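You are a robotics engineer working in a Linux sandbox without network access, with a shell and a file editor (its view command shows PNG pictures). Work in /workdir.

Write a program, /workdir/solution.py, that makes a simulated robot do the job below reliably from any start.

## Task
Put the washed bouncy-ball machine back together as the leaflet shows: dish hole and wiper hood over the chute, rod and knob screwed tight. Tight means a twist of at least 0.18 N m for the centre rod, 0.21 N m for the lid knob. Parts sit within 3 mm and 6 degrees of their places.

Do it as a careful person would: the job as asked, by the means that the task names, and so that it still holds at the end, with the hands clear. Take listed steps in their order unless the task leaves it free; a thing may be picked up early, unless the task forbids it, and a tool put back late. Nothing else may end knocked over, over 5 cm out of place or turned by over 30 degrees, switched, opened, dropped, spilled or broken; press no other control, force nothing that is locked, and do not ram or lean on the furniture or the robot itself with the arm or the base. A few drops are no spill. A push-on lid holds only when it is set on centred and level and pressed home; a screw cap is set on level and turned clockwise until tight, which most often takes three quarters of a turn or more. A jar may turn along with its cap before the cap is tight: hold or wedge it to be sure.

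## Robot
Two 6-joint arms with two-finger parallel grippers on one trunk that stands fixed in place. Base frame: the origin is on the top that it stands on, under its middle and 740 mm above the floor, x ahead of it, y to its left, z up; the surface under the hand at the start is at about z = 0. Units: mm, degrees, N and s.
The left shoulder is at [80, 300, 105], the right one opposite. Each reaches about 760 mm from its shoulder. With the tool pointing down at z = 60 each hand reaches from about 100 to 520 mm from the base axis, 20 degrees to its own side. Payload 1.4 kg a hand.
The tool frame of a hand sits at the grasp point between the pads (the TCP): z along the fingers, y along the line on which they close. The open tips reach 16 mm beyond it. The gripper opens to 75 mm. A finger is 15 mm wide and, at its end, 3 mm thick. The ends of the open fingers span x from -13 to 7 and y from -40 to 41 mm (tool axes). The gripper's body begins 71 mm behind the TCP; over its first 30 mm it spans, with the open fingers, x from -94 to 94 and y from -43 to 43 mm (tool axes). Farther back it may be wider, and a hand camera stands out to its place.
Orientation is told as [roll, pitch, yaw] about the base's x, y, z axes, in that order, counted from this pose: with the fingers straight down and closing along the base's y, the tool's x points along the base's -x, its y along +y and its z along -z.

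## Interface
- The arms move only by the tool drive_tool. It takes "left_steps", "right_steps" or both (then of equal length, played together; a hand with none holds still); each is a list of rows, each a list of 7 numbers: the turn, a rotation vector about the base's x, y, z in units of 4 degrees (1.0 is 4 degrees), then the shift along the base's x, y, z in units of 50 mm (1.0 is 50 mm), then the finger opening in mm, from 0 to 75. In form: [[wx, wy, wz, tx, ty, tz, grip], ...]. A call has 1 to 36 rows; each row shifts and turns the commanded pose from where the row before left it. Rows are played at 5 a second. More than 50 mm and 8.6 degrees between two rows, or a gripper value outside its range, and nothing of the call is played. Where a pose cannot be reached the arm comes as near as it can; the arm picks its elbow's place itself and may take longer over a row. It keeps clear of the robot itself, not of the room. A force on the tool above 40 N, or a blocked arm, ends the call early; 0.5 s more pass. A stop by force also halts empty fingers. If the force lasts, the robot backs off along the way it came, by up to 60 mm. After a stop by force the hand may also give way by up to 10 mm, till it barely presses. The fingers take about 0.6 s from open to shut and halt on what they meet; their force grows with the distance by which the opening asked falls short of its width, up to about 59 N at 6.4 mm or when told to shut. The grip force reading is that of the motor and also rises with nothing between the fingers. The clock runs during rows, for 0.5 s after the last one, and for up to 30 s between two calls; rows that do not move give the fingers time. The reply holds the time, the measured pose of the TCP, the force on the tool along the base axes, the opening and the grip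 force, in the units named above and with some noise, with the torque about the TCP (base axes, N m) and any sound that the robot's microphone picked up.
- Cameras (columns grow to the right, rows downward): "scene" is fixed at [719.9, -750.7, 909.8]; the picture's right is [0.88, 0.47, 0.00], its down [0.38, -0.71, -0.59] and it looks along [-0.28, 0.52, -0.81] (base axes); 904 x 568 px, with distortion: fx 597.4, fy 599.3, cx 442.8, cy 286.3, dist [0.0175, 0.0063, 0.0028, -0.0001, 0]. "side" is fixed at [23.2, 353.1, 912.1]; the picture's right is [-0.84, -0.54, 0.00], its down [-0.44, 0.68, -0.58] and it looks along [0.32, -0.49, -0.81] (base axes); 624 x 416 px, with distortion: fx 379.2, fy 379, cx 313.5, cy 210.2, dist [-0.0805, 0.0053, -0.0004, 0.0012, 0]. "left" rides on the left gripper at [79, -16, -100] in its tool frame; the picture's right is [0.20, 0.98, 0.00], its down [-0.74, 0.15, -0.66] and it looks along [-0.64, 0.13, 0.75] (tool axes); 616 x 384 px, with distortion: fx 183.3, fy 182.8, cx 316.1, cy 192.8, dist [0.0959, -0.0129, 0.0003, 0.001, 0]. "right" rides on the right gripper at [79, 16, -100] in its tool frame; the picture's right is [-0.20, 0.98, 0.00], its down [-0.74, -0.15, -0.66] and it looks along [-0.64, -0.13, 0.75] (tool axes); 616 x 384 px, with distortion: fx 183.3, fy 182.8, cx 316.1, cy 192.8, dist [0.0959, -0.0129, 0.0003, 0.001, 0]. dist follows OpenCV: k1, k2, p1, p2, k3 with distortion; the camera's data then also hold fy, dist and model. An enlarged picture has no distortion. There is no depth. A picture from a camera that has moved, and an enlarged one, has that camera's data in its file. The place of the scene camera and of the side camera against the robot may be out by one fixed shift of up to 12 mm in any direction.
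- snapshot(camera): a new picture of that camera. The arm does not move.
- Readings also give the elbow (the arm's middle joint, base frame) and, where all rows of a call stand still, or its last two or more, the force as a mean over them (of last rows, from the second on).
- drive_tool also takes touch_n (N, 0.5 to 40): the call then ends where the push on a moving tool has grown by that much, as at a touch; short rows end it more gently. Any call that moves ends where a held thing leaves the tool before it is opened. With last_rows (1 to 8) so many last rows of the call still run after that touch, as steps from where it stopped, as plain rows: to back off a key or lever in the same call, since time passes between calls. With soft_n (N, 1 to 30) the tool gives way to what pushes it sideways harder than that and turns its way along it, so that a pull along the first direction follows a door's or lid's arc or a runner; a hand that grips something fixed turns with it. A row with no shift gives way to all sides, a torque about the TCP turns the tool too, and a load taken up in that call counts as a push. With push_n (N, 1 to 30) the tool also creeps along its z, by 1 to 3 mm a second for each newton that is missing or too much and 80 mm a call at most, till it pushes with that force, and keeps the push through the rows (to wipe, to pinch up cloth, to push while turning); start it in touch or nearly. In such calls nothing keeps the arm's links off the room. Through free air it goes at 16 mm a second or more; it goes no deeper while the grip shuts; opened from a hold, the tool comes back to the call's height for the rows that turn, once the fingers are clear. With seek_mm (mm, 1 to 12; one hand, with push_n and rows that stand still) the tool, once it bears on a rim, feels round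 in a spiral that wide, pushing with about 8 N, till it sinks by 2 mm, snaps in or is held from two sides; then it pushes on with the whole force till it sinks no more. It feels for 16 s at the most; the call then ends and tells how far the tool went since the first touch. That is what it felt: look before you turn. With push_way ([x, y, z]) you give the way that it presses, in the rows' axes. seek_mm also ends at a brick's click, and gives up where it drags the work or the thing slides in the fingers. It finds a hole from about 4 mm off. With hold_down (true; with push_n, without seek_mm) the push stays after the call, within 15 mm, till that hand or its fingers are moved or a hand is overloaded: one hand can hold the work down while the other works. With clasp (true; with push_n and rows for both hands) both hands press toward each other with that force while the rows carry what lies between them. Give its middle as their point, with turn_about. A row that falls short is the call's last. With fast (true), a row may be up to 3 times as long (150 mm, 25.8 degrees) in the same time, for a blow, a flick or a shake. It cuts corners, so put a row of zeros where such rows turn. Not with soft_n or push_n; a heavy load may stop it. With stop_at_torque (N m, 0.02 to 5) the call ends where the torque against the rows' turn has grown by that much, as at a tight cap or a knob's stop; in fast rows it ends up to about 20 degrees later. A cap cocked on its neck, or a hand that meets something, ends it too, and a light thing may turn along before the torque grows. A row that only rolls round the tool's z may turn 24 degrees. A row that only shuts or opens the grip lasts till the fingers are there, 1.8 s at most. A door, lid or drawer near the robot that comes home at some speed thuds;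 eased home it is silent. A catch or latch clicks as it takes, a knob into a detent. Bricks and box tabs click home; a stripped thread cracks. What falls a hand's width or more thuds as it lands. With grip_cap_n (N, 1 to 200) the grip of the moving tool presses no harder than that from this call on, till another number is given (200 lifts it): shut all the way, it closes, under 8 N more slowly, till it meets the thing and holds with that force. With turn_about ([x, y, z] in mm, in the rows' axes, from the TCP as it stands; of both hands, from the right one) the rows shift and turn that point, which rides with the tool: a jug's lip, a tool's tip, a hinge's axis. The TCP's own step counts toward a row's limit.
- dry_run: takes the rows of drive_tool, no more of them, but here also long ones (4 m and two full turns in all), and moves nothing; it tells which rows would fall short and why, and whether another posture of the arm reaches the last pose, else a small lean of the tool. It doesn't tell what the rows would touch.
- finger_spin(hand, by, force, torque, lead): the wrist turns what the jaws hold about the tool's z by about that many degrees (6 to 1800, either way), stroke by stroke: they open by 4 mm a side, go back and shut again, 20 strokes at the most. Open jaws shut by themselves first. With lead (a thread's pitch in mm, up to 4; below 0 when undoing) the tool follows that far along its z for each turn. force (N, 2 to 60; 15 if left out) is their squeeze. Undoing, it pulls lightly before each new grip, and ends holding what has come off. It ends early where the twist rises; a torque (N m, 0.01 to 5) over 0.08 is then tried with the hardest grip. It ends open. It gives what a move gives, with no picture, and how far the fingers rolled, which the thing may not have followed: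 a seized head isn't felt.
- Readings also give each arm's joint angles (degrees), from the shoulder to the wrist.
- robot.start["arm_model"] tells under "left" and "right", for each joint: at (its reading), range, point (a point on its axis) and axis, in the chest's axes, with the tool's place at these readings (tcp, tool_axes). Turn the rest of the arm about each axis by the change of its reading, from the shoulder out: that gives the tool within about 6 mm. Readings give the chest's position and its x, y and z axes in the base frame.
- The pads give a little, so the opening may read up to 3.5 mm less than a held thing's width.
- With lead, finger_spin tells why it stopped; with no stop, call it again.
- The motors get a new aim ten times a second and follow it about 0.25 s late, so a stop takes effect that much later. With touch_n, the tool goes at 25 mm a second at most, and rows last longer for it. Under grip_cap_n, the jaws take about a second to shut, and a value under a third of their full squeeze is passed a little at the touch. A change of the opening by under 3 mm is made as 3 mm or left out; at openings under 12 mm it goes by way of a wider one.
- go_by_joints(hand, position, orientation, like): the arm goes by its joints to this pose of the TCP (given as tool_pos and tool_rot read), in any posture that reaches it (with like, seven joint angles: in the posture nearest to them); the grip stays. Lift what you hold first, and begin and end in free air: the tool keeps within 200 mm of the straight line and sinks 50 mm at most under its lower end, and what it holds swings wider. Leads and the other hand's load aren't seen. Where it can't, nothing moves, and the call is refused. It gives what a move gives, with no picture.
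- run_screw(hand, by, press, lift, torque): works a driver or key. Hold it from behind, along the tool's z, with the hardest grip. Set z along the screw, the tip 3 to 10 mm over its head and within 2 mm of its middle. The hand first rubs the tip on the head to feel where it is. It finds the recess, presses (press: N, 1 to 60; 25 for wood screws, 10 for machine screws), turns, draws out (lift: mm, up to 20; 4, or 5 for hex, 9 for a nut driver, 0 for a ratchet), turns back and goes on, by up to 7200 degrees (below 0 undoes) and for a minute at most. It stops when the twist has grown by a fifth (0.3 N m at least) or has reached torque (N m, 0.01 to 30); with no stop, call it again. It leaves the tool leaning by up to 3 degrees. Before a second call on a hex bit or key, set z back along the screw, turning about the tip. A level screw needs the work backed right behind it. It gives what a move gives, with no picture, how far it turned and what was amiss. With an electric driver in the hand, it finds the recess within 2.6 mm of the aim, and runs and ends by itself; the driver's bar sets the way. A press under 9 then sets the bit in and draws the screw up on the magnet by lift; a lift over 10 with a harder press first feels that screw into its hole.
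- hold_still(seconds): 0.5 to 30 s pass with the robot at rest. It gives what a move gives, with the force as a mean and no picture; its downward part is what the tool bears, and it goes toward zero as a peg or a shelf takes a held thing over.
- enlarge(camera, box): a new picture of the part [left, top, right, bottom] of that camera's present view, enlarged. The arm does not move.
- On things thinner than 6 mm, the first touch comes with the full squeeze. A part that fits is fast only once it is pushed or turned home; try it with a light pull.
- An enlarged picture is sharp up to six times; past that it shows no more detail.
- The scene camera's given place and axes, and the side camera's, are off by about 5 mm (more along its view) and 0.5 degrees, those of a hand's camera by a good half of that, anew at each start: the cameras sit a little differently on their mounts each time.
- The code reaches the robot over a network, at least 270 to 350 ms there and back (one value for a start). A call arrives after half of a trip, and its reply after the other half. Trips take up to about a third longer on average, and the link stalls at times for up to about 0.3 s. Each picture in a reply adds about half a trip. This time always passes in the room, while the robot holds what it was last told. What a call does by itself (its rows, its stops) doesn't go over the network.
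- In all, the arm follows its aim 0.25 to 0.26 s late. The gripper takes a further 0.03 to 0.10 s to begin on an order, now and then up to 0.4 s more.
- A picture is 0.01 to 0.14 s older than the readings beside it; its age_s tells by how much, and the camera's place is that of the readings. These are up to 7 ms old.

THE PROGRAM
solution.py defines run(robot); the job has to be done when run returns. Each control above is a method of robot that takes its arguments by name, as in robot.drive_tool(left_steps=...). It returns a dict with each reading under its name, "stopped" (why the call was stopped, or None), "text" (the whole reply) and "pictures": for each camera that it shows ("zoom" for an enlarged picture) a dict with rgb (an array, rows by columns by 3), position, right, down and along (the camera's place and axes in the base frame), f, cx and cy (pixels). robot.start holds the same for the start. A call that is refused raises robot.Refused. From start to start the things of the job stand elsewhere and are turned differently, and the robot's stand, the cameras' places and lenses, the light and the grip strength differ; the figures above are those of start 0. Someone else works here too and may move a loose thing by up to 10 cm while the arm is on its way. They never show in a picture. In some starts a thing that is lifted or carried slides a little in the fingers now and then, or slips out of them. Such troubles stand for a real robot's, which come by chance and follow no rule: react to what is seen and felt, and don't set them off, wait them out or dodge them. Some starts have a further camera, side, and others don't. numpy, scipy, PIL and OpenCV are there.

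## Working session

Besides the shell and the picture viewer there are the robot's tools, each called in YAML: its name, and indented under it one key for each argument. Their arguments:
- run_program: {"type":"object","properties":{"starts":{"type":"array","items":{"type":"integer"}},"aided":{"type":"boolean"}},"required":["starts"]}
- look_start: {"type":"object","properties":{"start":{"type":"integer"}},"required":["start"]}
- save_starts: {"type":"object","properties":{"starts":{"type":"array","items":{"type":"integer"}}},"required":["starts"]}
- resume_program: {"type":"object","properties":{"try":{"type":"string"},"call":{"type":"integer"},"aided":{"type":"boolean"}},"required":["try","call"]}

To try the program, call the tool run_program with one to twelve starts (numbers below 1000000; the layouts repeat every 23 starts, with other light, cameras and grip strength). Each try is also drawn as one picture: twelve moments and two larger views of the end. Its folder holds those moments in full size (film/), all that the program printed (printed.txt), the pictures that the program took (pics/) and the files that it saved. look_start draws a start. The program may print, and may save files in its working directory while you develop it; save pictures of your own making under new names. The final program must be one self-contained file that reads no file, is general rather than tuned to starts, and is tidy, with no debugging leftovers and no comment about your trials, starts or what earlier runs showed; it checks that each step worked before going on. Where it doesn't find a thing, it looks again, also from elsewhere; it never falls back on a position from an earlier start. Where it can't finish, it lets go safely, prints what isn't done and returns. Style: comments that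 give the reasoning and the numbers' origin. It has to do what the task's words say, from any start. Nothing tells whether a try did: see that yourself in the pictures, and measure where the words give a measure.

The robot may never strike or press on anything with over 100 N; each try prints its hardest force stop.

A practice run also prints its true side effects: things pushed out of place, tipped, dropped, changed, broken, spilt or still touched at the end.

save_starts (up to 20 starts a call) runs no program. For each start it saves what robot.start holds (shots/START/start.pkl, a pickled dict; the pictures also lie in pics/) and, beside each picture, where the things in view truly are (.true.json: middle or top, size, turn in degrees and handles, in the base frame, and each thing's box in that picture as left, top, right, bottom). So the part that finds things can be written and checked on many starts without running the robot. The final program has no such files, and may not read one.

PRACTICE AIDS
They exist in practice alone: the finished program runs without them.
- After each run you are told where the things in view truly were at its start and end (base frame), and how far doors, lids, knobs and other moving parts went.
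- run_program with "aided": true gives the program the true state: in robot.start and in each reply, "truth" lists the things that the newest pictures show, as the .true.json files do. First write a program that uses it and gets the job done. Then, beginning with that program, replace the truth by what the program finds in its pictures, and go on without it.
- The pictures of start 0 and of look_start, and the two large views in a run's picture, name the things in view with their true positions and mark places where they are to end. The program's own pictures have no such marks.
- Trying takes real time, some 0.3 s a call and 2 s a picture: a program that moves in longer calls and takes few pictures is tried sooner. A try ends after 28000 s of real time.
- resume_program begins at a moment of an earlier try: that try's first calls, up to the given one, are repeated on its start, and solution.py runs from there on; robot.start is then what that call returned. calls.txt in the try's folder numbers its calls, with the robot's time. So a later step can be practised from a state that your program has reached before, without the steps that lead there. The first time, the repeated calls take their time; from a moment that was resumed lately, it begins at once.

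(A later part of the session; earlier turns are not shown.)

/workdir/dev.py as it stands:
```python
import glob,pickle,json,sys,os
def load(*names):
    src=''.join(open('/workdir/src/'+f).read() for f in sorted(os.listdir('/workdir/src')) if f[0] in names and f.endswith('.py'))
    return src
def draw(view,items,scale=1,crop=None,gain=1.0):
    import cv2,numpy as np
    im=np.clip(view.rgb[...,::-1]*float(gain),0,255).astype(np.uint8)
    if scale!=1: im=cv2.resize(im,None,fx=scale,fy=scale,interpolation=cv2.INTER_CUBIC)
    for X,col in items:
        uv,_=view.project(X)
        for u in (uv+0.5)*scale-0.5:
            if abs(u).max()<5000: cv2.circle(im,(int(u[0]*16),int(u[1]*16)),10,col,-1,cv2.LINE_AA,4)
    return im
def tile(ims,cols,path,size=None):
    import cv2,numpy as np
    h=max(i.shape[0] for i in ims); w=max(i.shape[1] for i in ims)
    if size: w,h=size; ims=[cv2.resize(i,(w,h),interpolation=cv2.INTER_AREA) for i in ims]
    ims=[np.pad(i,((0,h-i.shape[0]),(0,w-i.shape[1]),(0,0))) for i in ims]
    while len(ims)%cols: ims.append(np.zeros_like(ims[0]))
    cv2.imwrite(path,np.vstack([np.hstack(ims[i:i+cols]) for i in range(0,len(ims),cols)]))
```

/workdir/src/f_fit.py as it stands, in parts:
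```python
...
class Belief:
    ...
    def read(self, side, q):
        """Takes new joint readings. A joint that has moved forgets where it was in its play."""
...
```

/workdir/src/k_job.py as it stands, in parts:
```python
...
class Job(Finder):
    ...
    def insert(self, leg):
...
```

```bash
cd /workdir; cat src/h_plan.py; cat src/i_rig.py; sed -n 262,283p src/k_job.py
```

```text
# ---------------------------------------------------------------- grasps

LIFT = 40  # mm that a hand goes straight up or down next to a part
SIDE_FACES = {  # normals of those faces of a part's hull on which it can lie firmly; the flat parts have none
    "cup": [(0, 1, 0), (1, 0, 0)], "chute": [(1, 0, 0), (-1, 0, 0), (0, 1, 0)],
    "body": [(1, 0, 0), (-1, 0, 0), (0, 1, 0), (0, -1, 0)], "mechanism": [(0, 1, 0), (0, -0.85, -0.52), (0, -0.85, 0.52)],
    "wiper": [(0.97, 0.23, 0.13), (-0.97, 0.23, 0.13)], "rod": [(1, 0, 0.08)], "globe": [(1, 0, 0)], "knob": [(1, 0, 0)],
}
PINCHES = {  # more holds on a part that lies: the point between the pads, the part's axis along which they close, the width
    "cup": [((0, 0, 20), 0, 56), ((0, 0, 20), 1, 27.8)], "chute": [((0, 0, 14), 0, 38), ((0, 0, 9), 1, 64)],
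    "mechanism": [((0, 1.45, 27), 0, 62), ((0, 1.45, 27), 2, 53.9)], "wiper": [((0, 0, 17), 2, 12)],
    "rod": [((0, 0, 32), 1, 8)], "knob": [((0, 0, 11), 1, 31.4), ((0, 0, 9.6), 2, 19.2)],
}


@functools.lru_cache(None)
def stances(name):
    """The ways in which a part may stand after a fall: upright, or on one of its broad sides."""
    shape = SHAPES[name]
    turns = [turn(unit(np.cross(UP, down)) * np.degrees(np.arccos(-down[2]))) for down in SIDE_FACES.get(name, ())]
    return [np.eye(4)] + [pose(R, -R @ shape.middle * [1, 1, 0] - UP * (shape.corners @ R[2]).min()) for R in turns]


class Grasp:
    """The tool's pose in a part's frame, closing on a level line and leaning about that line."""

    def __init__(self, x, y, low, bearing, width, cost, lean, top):
        R = turn(UP * (bearing - 90)) @ turn([0, -lean, 0]) @ TOOL_DOWN
        tip = min(R[2] @ (7, 0, 16), R[2] @ (-3, 0, 16))
        self.T = pose(R, (x - 9 * R[0, 2], y - 9 * R[1, 2], low - tip))
        self.low, self.width, self.lean, self.cost = low, width, lean, cost + abs(lean - 5) / 30
        self.wide, self.loose = min(75.0, width + 18), max(13.0, width + 7)
        # The empty hand comes and goes from above, but from the side where the part stands far above it.
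        self.away = UP * LIFT if top - low < 30 else UP * 20 - 45 * unit(R[:, 2] * [1, 1, 0])

    def off(self, share):
        return shifted(self.T, self.away * share)

    def moved(self, T):
        twin = copy.copy(self)
        twin.T, twin.away = T @ self.T, T[:3, :3] @ self.away
        return twin


def headroom(T, tool):
    """Beside a part that lies on its side, the hand would come along the table; so it starts that much
    higher, unless one finger has to go under a wall."""
    return 25 * (1 - T[2, 2]) * (np.abs(tool[..., 2, 1]) < 0.5)


class Part:
    """seat: its place in the foot's frame. fold: in how many ways round it fits. weight: in N.

    over: the height above the seat at which it clears the machine. gates: the heights at which it
    enters a narrow place on the way down. sites: where the fingers may close, as (x, y, height of
    the fingertips, bearing of the closing line, width, cost). A screw's seat is where its thread
    begins; thread is how far it goes down from there, and tight the twist (N m) that it needs.
    """

    def __init__(self, name, seat, fold, weight, over, gates, sites, thread=0.0, tight=None):
        self.name, self.shape, self.seat, self.fold, self.weight = name, SHAPES[name], flat(*seat), fold, weight
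        self.over, self.gates, self.sites, self.thread, self.tight = over, gates, sites, thread, tight
        self.turns = np.array([flat(0, 0, 0, 360 * k / fold) for k in range(fold)])

    def grasps(self):
        """Those that the open hand can reach without touching the part."""
        flips = (0,) if self.fold % 2 == 0 and all(s[:2] == (0, 0) for s in self.sites) else (0, 180)
        grasps = [Grasp(x, y, low, bearing + flip, width, cost, lean, self.shape.high[2])
                  for x, y, low, bearing, width, cost in self.sites
                  for flip in flips for lean in (-84, -30, -20, -10, 0, 10, 20, 28, 36, 44, 52, 60, 68, 76, 84)]
        if self.name in ("body", "globe"):  # when they lie, they can only be taken by the wall, at either end
            grasps += [g.moved(pose(turn([0, 180, 0]), self.shape.high[2] * UP)) for g in grasps if g.lean > 30]
        for stance, (X, axis, width) in itertools.product(stances(self.name)[1:], PINCHES.get(self.name, ())):
            along = stance[:3, axis]
            if abs(along[2]) < 0.2:
                level = pose(turn(np.cross(UP, along) * np.degrees(along[2]))) @ stance
                (x, y, z), bearing = apply(level, X), np.degrees(np.arctan2(along[1], along[0]))
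                grasps += [Grasp(x, y, z - 6, bearing + flip, width, 6, lean, z).moved(inv(level))
                           for flip in (0, 180) for lean in (-20, 0, 20, 36, 52)]
        way = lambda g: np.array([g.off(share) for share in (0, 0.2, 0.5, 1)])
        return [g for g in grasps if min(gap_to(self.shape, np.eye(4), carried(way(g), hand_balls(side, g.loose + 2)), 3).min()
                                         for side in SIDES) > 0.5]

    @functools.lru_cache(None)
    def tools(self, sweep):
        """For each grasp and way round, the tool's poses: four for lifting, then as it turns and comes from afar."""
        way = [flat(0, 0, 0, -a) for a in (0, 0, 0, 0, *range(sweep, 0, -25))]
        return self.turns[:, None] @ np.array([[step @ g.T for step in way] + [g.off(1)] for g in self.grasps])[:, None]


def round_sites(radius, low, width, count, cost=0.0):
    angles = np.arange(count) * (360 if radius else 180) / count
    return [(radius * np.cos(np.radians(a)), radius * np.sin(np.radians(a)), low, a, width, cost) for a in angles]


ROUND = 24  # a round part is tried every 15 degrees
PITCH = 1.0  # mm that the M6 threads go down in a turn
FIRST_TURN = 30  # degrees by which a screw is turned into its thread before it is let go
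PARTS = {part.name: part for part in (
    Part("foot", (0, 0, 0), 1, 8.0, LIFT, (), round_sites(0, 105, 14, 12) + round_sites(0, 75, 14, 12, 0.5)),
    Part("cup", (0, 29, 12), 2, 0.2, 30, (7,),
         [(0, 0, 17, 0, 56, 0), (0, 0, 24, 0, 56, 0.3), (0, 6, 24, 0, 56, 0.6), (0, 12.5, 25, 90, 2.8, 1),
          (0, 0, 22, 90, 27.8, 0), (17, 0, 22, 90, 27.8, 0.6), (-17, 0, 22, 90, 27.8, 0.6)]),
    Part("chute", (0, -44.6, 12), 1, 0.6, 30, (7,),
         [(0, 5, 12, 0, 38, 0), (0, 0, 21, 0, 38, 0.3), (0, -10, 17, 0, 38, 0.6), (0, -30.75, 8, 90, 2.5, 2),
          (0, 0, 6, 90, 64, 1)]),
    Part("body", (0, 0, 12), 1, 3.0, 168, (33, 12),
         both(lambda s: (54.3 * s, 0, 76, 0, 3.4, 0)) + [(0, 54.3, 76, 90, 3.4, 0)]
         + both(lambda s: (54.3 * s, 25, 82, 0, 3.4, 1.5)) + both(lambda s: (54.3 * s, -25, 82, 0, 3.4, 1.5))),
    Part("mechanism", (0, -55.5, 56), 1, 1.7, 80, (56,),
         [(0, 1.45, 45.5, 90, 12.1, 0.5), (0, 1.45, 39, 90, 12.1, 0), (0, 1.45, 24, 0, 62, 2)]),
    # At the dish's front a fingertip could dip into the hole.
    Part("dish", (0, 0, 105), 1, 1.4, 85, (59, 7), [site for site in round_sites(57, 13, 9.1, 16) if site[3] != 270]),
    Part("wheel", (0, 0, 116), 1, 0.8, 72, (48, 13), round_sites(0, 14, 28, 12)),
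    Part("wiper", (0, 0, 130), 1, 0.2, 50, (23, 12),
         [(0, 0, 11, 0, 26, 0), (0, 0, 15, 0, 26, 0.5), (0, 0, 15.5, 90, 26, 1.5), (0, -32, 4, 0, 44, 1.5)]),
    Part("rod", (0, 0, 159.5), ROUND, 0.9, 34, (4.5,),
         [(0, 0, 5, 0, 26, 0), (0, 0, 25, 0, 8, 0.5), (0, 0, 45, 0, 8, 1), (0, 0, 70, 0, 8, 1.5)], 6.5, 0.18),
    Part("globe", (0, 0, 131), ROUND, 1.1, 152, (12,), [(55, 0, 82, 0, 4, 0), (55, 0, 87, 0, 4, 1.5), (55, 0, 91, 0, 4, 3)]),
    Part("lid", (0, 0, 224), ROUND, 1.0, 64, (44, 6), [(0, 0, 20.5, 0, 36, 0)]),
    Part("knob", (0, 0, 260), ROUND, 0.5, 36, (8,), [(0, 0, 7, 0, 31.4, 0)], 4, 0.21),
)}
# Under the tight rod the wiper is taken by its hood or its tail, where the pads can't undo the rod.
CLAMPED = Part("wiper", (0, 0, 130), 1, 0.2, LIFT, (), [(0, -32, 7, 0, 44, 0), (0, 31, 7, 0, 15.8, 0.5)])


class Stand:
    """A part standing at T: what each grasp costs there, with the hand going straight up by lift
    and turning clockwise by sweep. space(side, opening) gives the room to move in."""

    def __init__(self, part, T, linkages, space, lift=LIFT, sweep=0, opening="wide"):
        self.part, self.T, self.space, self.opening, self.checked = part, T, space, opening, {}
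        tools, self.q, self.bound = T @ part.tools(sweep), {}, {}
        tools[:, :, :4, 2, 3] += np.linspace(0, lift, 4)
        tools[:, :, -1, 2, 3] += headroom(T, tools[:, :, -1])
        for side in SIDES:
            self.q[side], room = linkages[side].joints(tools)
            # Most grasps fail on the table alone, which is quick to tell.
            hands = np.array([hand_balls(side, getattr(g, opening))[::3] for g in part.grasps])[:, None]
            over_table = ((hands[..., :3] * tools[:, :, :1, 2, :3]).sum(-1) - hands[..., 3]).min(-1) + tools[:, :, 0, 2, 3]
            room = room.min(-1)
            self.bound[side] = np.where((room > 4) & (over_table > 1), np.maximum(0, 14 - room) / 4, np.inf)

    def least(self, side):
        return self.bound[side].min(1)

    def best(self, side, g):
        """(cost, way round) of a grasp, once the room it needs has been checked."""
        if (side, g) not in self.checked:
            best, space = (np.inf, 0), self.space(side, getattr(self.part.grasps[g], self.opening))
            for k in np.argsort(self.bound[side][g]):
                if self.bound[side][g, k] >= best[0] - 0.2:
                    break
                gap = space.gap(self.q[side][g, k], 12).min()
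                if gap > 1:
                    best = min(best, (self.bound[side][g, k] + max(0, 9 - gap) / 4 + max(0, 3.5 - gap), k))
            self.checked[side, g] = best
        return self.checked[side, g]

    def costs(self):
        return {side: np.array([self.best(side, g)[0] for g in range(len(self.part.grasps))]) for side in SIDES}

    def choose(self, before, limit=np.inf):
        """The cheapest (cost, side, grasp) here, given what each grasp has cost before."""
        best = None
        for bound, side, g in sorted((c, side, g) for side in SIDES for g, c in enumerate(before[side] + self.least(side))):
            if bound >= limit:
                break
            cost = before[side][g] + self.best(side, g)[0]
            if cost < limit:
                limit, best = cost, (cost, side, g)
        return best

    def place(self, side, g):
        """The turn of the part under which that grasp is best."""
        return self.part.turns[self.best(side, g)[1]]


class Leg:
    """One carry: the arm, the grasp, how the part is turned for it at either end, and the spot on the
    table where it goes (None for its seat). With a sweep, it is the turning of a screw in such strokes."""

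    def __init__(self, part, cost, side, g, take, put=None, spot=None, sweep=0):
        self.part, self.side, self.g, self.take, self.put, self.spot = part, side, g, take, put, spot
        self.name, self.grasp, self.cost, self.sweep = part.name, part.grasps[g], cost, sweep


# ---------------------------------------------------------------- the robot

class Trouble(Exception):
    """A step did not work out."""


class Moved(Trouble):
    """A thing was found in a new place, so the plan is out of date."""


def ease(count):
    return (1 - np.cos(np.pi * np.arange(1, count + 1) / count)) / 2


class Rig:
    """The arms and cameras. All poses that go in and out are true ones, not readings."""

    def __init__(self, robot):
        self.robot, self.belief, self.rng = robot, Belief(), np.random.default_rng(0)
        self.lenses, self.mounts = robot.start["pictures"], {side: [] for side in SIDES}
        self.aim = {side: tool_of(side, robot.start) for side in SIDES}
        self.lag = {side: np.zeros(6) for side in SIDES}
        self.held = None  # the leg under way, while its part is in the hand
        self.grip = {side: float(np.clip(robot.start[side + "_width"], 0, 75)) for side in SIDES}
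        self.take(robot.start)
        for camera, picture in self.lenses.items():
            told = View(camera, picture).told
            # The spreads are the mounting errors that the task names.
            if camera in SIDES:
                self.belief.add(camera + " eye", inv(self.aim[camera]) @ told, spread(0.2, 0.2, 3.2, 3.2), camera)
            else:
                self.belief.add(camera + " eye", told, spread(0.5, 0.5, 8, 8))

    def take(self, reply):
        self.reply = reply
        for side in SIDES:
            self.belief.read(side, solve_joints(side, tool_of(side, reply))[0])
            self.belief.shapes[side] = make_fingers(round(self.width(side)))

    def width(self, side):
        return self.reply[side + "_width"]

    def wrench(self, side):
        return np.r_[self.reply[side + "_wrist_torque"], self.reply[side + "_force"]]

    def holds(self, side):
        return self.held is not None and self.held.side == side

    def frames(self, side):
        return self.belief.linkage(side).frames(self.belief.q[side])

    def joints(self, side, T):
        q, room = self.belief.linkage(side).joints(T)
        if np.min(room) < 0:
            raise Trouble("out of the %s arm's reach" % side)
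        return q

    # Rows count from the commanded pose (the aim), which the robot doesn't tell, so it is tracked here.

    def aim_for(self, side, q, press=0.0):
        """The aim under which the arm rests at q, its load borne, or pressed down by that many N."""
        if self.holds(side):
            centre = chain(side, q)[6][:3, :3] @ apply(self.belief.value[self.held.name], self.held.part.shape.middle)
            force = UP * (self.held.part.weight - press)
            q = q + give(side, q, np.r_[np.cross(centre, force) / 1000, force])
        return twisted(chain(side, q)[6], self.lag[side])

    def note_lag(self, side):
        """At rest in free air: friction leaves the arm a little off its goal, so aim off by as much."""
        miss = twist_to(self.aim_for(side, self.belief.q[side]), self.aim[side])
        self.lag[side] = self.lag[side] + miss * (0.9 if norm(miss[3:]) > 2.5 else 0.6)

    def play(self, side, aims, **options):
        """Sends the aim through these poses, one a row. Returns why it was stopped, or None."""
        way = [self.aim[side]]
        for T in aims:
            start, d = way[-1], twist_to(way[-1], T)
            count = int(max(norm(d[:3]) / 8, norm(d[3:]) / 45)) + 1  # within the limits of a row
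            way += [twisted(start, d * (k + 1) / count) for k in range(count)]
        rows = [[*map(float, twist_to(a, b) / [4, 4, 4, 50, 50, 50]), self.grip[side]] for a, b in zip(way, way[1:])]
        for i in range(0, len(rows), 36):
            try:
                self.take(self.robot.drive_tool(**{side + "_steps": rows[i:i + 36]}, **options))
            except self.robot.Refused as refusal:
                raise Trouble("a move was refused: %s" % refusal) from None
            self.aim[side] = way[min(i + 36, len(rows))]
            stopped = self.reply["stopped"] or ("out of reach" if "out of reach" in self.reply["text"] else None)
            if stopped:
                # The aim is then left about where the tool got to.
                self.aim[side] = self.aim_for(side, self.belief.q[side])
                return stopped
        return None

    def move(self, side, stretches, free=True, press=0.0, **options):
        """Goes through lists of joint angles, halting after each so that the lagging arm cuts no corner."""
        off, aims = twist_to(self.aim_for(side, self.belief.q[side], press), self.aim[side]), []
        for qs in stretches:
            aims += [twisted(self.aim_for(side, q, press), off * (1 - t)) for q, t in zip(qs, ease(len(qs)))]
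            aims, off = aims + aims[-1:], np.zeros(6)
        stopped = self.play(side, aims, **options)
        if free and not stopped:
            self.note_lag(side)
        return stopped

    def glide(self, side, *goals, pace=8.0, **options):
        """Straight lines through these poses, at about pace mm a row, easing in and out."""
        stretches = []
        for start, T in zip((self.belief.pose(side), *goals), goals):
            d = twist_to(start, T)
            shares = ease(int(max(norm(d[3:]) / pace, norm(d[:3]) / 4)) + 3)
            stretches.append(self.joints(side, np.array([twisted(start, d * t) for t in shares])))
        stopped = self.move(side, stretches, **options)
        if stopped:
            raise Trouble("the %s hand was stopped: %s" % (side, stopped))

    def follow(self, side, corners):
        """Straight lines in joint angles; slower with a load."""
        stretches = []
        for a, b in zip(corners, corners[1:]):
            fine = chain(side, np.linspace(a, b, 20))[6]
            rates = np.array([twist_to(A, B) for A, B in zip(fine, fine[1:])]) * 19
            rows = max(np.linalg.norm(rates[:, 3:], axis=1).max() / 28, np.linalg.norm(rates[:, :3], axis=1).max() / 4.8)
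            stretches.append(a + np.outer(ease(int(rows * (1.4 if self.holds(side) else 1)) + 3), b - a))
        return self.move(side, stretches)

    def set_grip(self, side, opening, **options):
        self.grip[side] = float(opening)
        self.play(side, [self.aim[side]] * 3, **options)

    def photo(self, camera, X=None):
        """An enlarged picture that holds the points X, or the whole view."""
        lens, belief = self.lenses[camera], self.belief
        size = np.array(lens["rgb"].shape[1::-1], float)
        low, high = np.zeros(2), size
        if X is not None:
            x = apply(inv(belief.pose(camera + " eye")), X)
            x = np.clip(x[:, :2] / np.maximum(x[:, 2:], 10), -1.5, 1.5)
            k1, k2 = lens.get("dist", (0, 0))[:2]
            r2 = (x * x).sum(1, keepdims=True)
            uv = np.clip(x * (1 + k1 * r2 + k2 * r2 ** 2) * lens["f"] + [lens["cx"], lens["cy"]], 0, size)
            half = np.clip(((uv.max(0) - uv.min(0) + 8) / size).max(), 1 / 6, 1) * size / 2
            middle = np.clip((uv.max(0) + uv.min(0)) / 2, half, size - half)
            low, high = middle - half, middle + half
        reply = self.robot.enlarge(camera=camera, box=[int(round(v)) for v in (*low, *high)])
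        view = View(camera + " eye", reply["pictures"]["zoom"])
        if camera in SIDES:
            # The arm creeps on a little after its last reading, which the picture's pose tells.
            self.mounts[camera].append(inv(tool_of(camera, self.reply)) @ view.told)
            belief.read(camera, solve_joints(camera, view.told @ inv(np.mean(self.mounts[camera], 0)))[0])
        return self.masked(view)

    def masked(self, view):
        """Tells a view where it was taken from and what the robot hides in it."""
        view.T, balls = self.belief.pose(view.camera), [TRUNK + [0, 0, 0, 4]]
        for side in SIDES:
            frames = self.frames(side)
            hand = carried(frames[6], hand_balls(side, 75)[2 * len(FINGER):])
            balls += [carried(frames[k], b) for k, b in LINK_BALLS.items()]
            # A camera's own bracket hides nothing.
            balls.append(hand[np.linalg.norm(hand[:, :3] - view.T[:3, 3], axis=1) > hand[:, 3] + 65])
        view.arms = np.vstack(balls)
        return view
            gap = cv2.remap(np.float32(room[..., 0]), np.float32(under), None, cv2.INTER_LINEAR).min(1)
            while gap.max() > 8:
                i = gap.argmax()
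                spots.append((max(0, 30 - gap[i]) / 15, flat(*X[i], yaw) @ stance))
                gap[np.linalg.norm(X - X[i], axis=1) < 60] = 0
        return spots

    # ---- picking up and setting down

    def line_up(self, side, goal, look, within, slack=2):
        """Looks and corrects till the tool is at goal(), within that many mm and degrees, and slack more in height."""
        for attempt in range(6):
            look()
            miss = twist_to(self.belief.pose(side), goal())
            if max(norm(miss[:3]), norm(miss[3:5]), abs(miss[5]) - slack) < within + 0.35 * attempt:
                return
            if attempt and norm(miss[3:]) > 12:  # the hand is blocked, or it is pushing the thing ahead
                break
            self.glide(side, raised(goal(), HOP), goal(), pace=4)
        raise Trouble("the %s hand can't be lined up" % side)

    def reach(self, leg, target, tool, look, within, slack=2):
```

View /workdir/runs/034_start185/film.png

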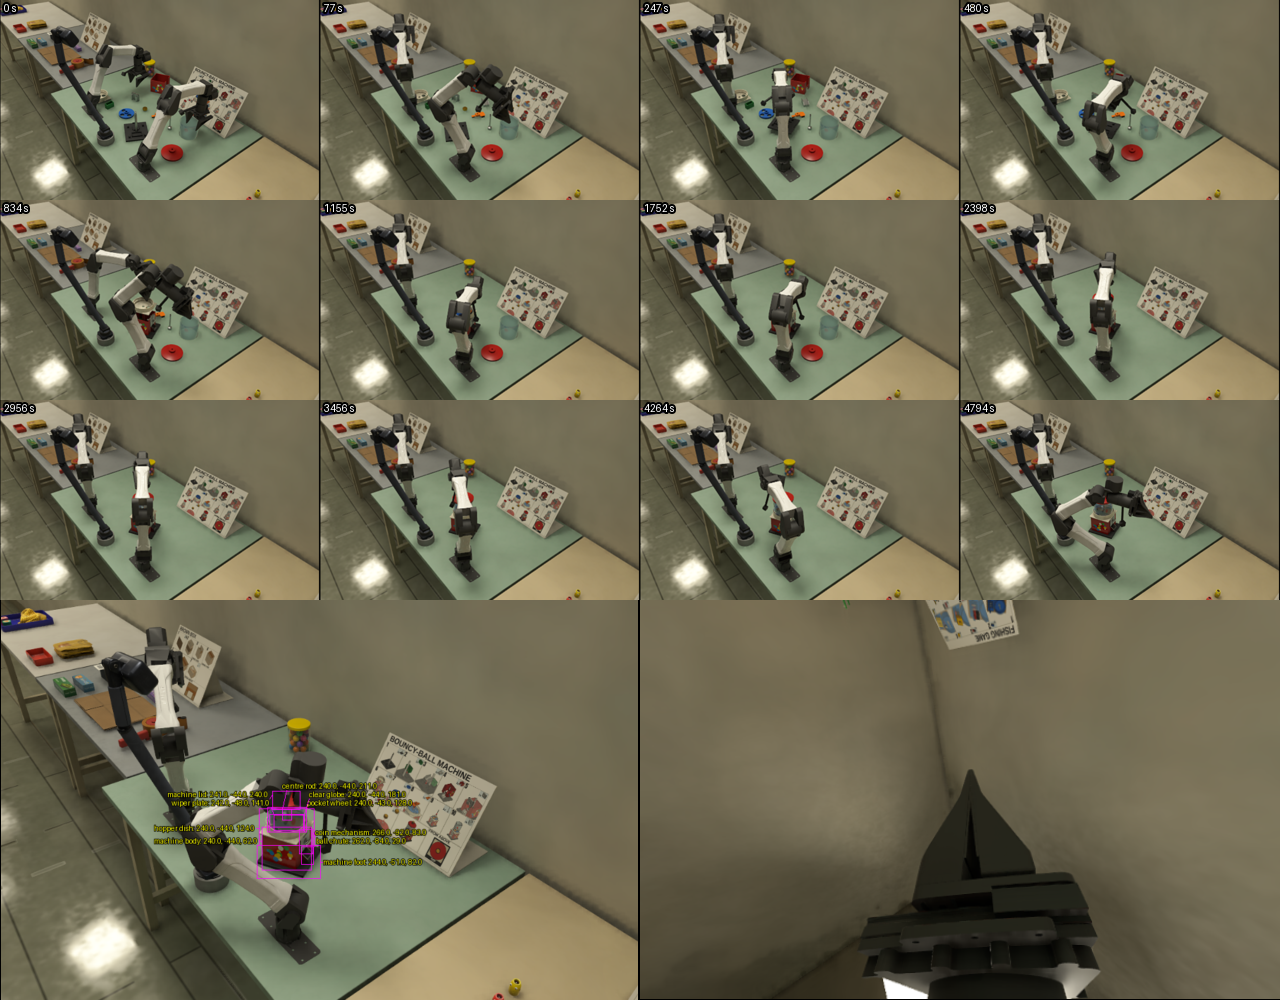

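```bash
cd /workdir; cat > /tmp/sheet.py <<'E'
import sys,glob,re,cv2,numpy as np,json
sys.path.insert(0,'/workdir')
import dev
def sheet(run,t0,t1,n,out,hand=None):
    calls=[l.split() for l in open(f'runs/{run}/calls.txt')]
    calls=[(int(c[0]),float(c[1]),c[3]) for c in calls if c and c[0].isdigit()]
    fs=sorted(glob.glob(f'runs/{run}/pics/*_zoom.png'),key=lambda f:int(re.findall(r'(\d+)_zoom',f)[0]))
    en=[c for c in calls if c[2]=='enlarge']
    print(run,len(fs),len(en))
    items=[(c,f) for c,f in zip(en,fs) if t0<=c[1]<=t1]
    if hand is not None:
        items=[(c,f) for c,f in items if (json.load(open(f[:-4]+'.json'))['position'][2]<700)==hand]
    items=[items[i] for i in np.unique(np.linspace(0,len(items)-1,n).astype(int))]
    ims=[]
    for c,f in items:
        im=cv2.resize(cv2.imread(f),(320,200),interpolation=cv2.INTER_AREA); cv2.putText(im,'%d %ds'%(c[0],c[1]),(3,14),0,0.5,(0,255,255),1); ims.append(im)
    dev.tile(ims,6,out)
E
python3 - <<'E'
exec(open('/tmp/sheet.py').read())
sheet('034_start185',2150,2950,36,'/tmp/s185.png')
sheet('034_start182',2250,3561,42,'/tmp/s182.png')
sheet('034_start179',250,605,36,'/tmp/s179.png')
sheet('034_start181',1450,2000,36,'/tmp/s181.png')
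E
tail -42 runs/034_start179/calls.txt | tr '\n' ';'
```

```text
034_start185 794 794
034_start182 587 587
034_start179 128 128
034_start181 336 336
197 501.6 s drive_tool;198 502.0 s enlarge;199 505.0 s enlarge;200 510.3 s drive_tool;201 510.6 s enlarge;202 512.8 s drive_tool;203 513.3 s enlarge;204 516.3 s enlarge;205 521.0 s drive_tool;206 521.4 s enlarge;207 523.6 s drive_tool;208 524.1 s enlarge;209 526.8 s enlarge;210 532.2 s drive_tool;211 532.5 s enlarge;212 534.7 s drive_tool;213 535.2 s enlarge;214 537.9 s enlarge;215 543.1 s drive_tool;216 543.4 s enlarge;217 545.5 s drive_tool;218 546.1 s enlarge;219 549.0 s enlarge;220 553.7 s drive_tool;221 554.1 s enlarge;222 556.2 s drive_tool;223 556.7 s enlarge;224 559.3 s enlarge;225 562.5 s enlarge;226 564.7 s drive_tool;227 565.2 s enlarge;228 567.7 s enlarge;229 572.6 s drive_tool;230 572.9 s enlarge;231 575.0 s drive_tool;232 575.4 s enlarge;233 578.4 s enlarge;234 582.4 s enlarge;235 585.4 s enlarge;236 588.6 s enlarge;237 598.0 s drive_tool;238 605.2 s drive_tool;
```

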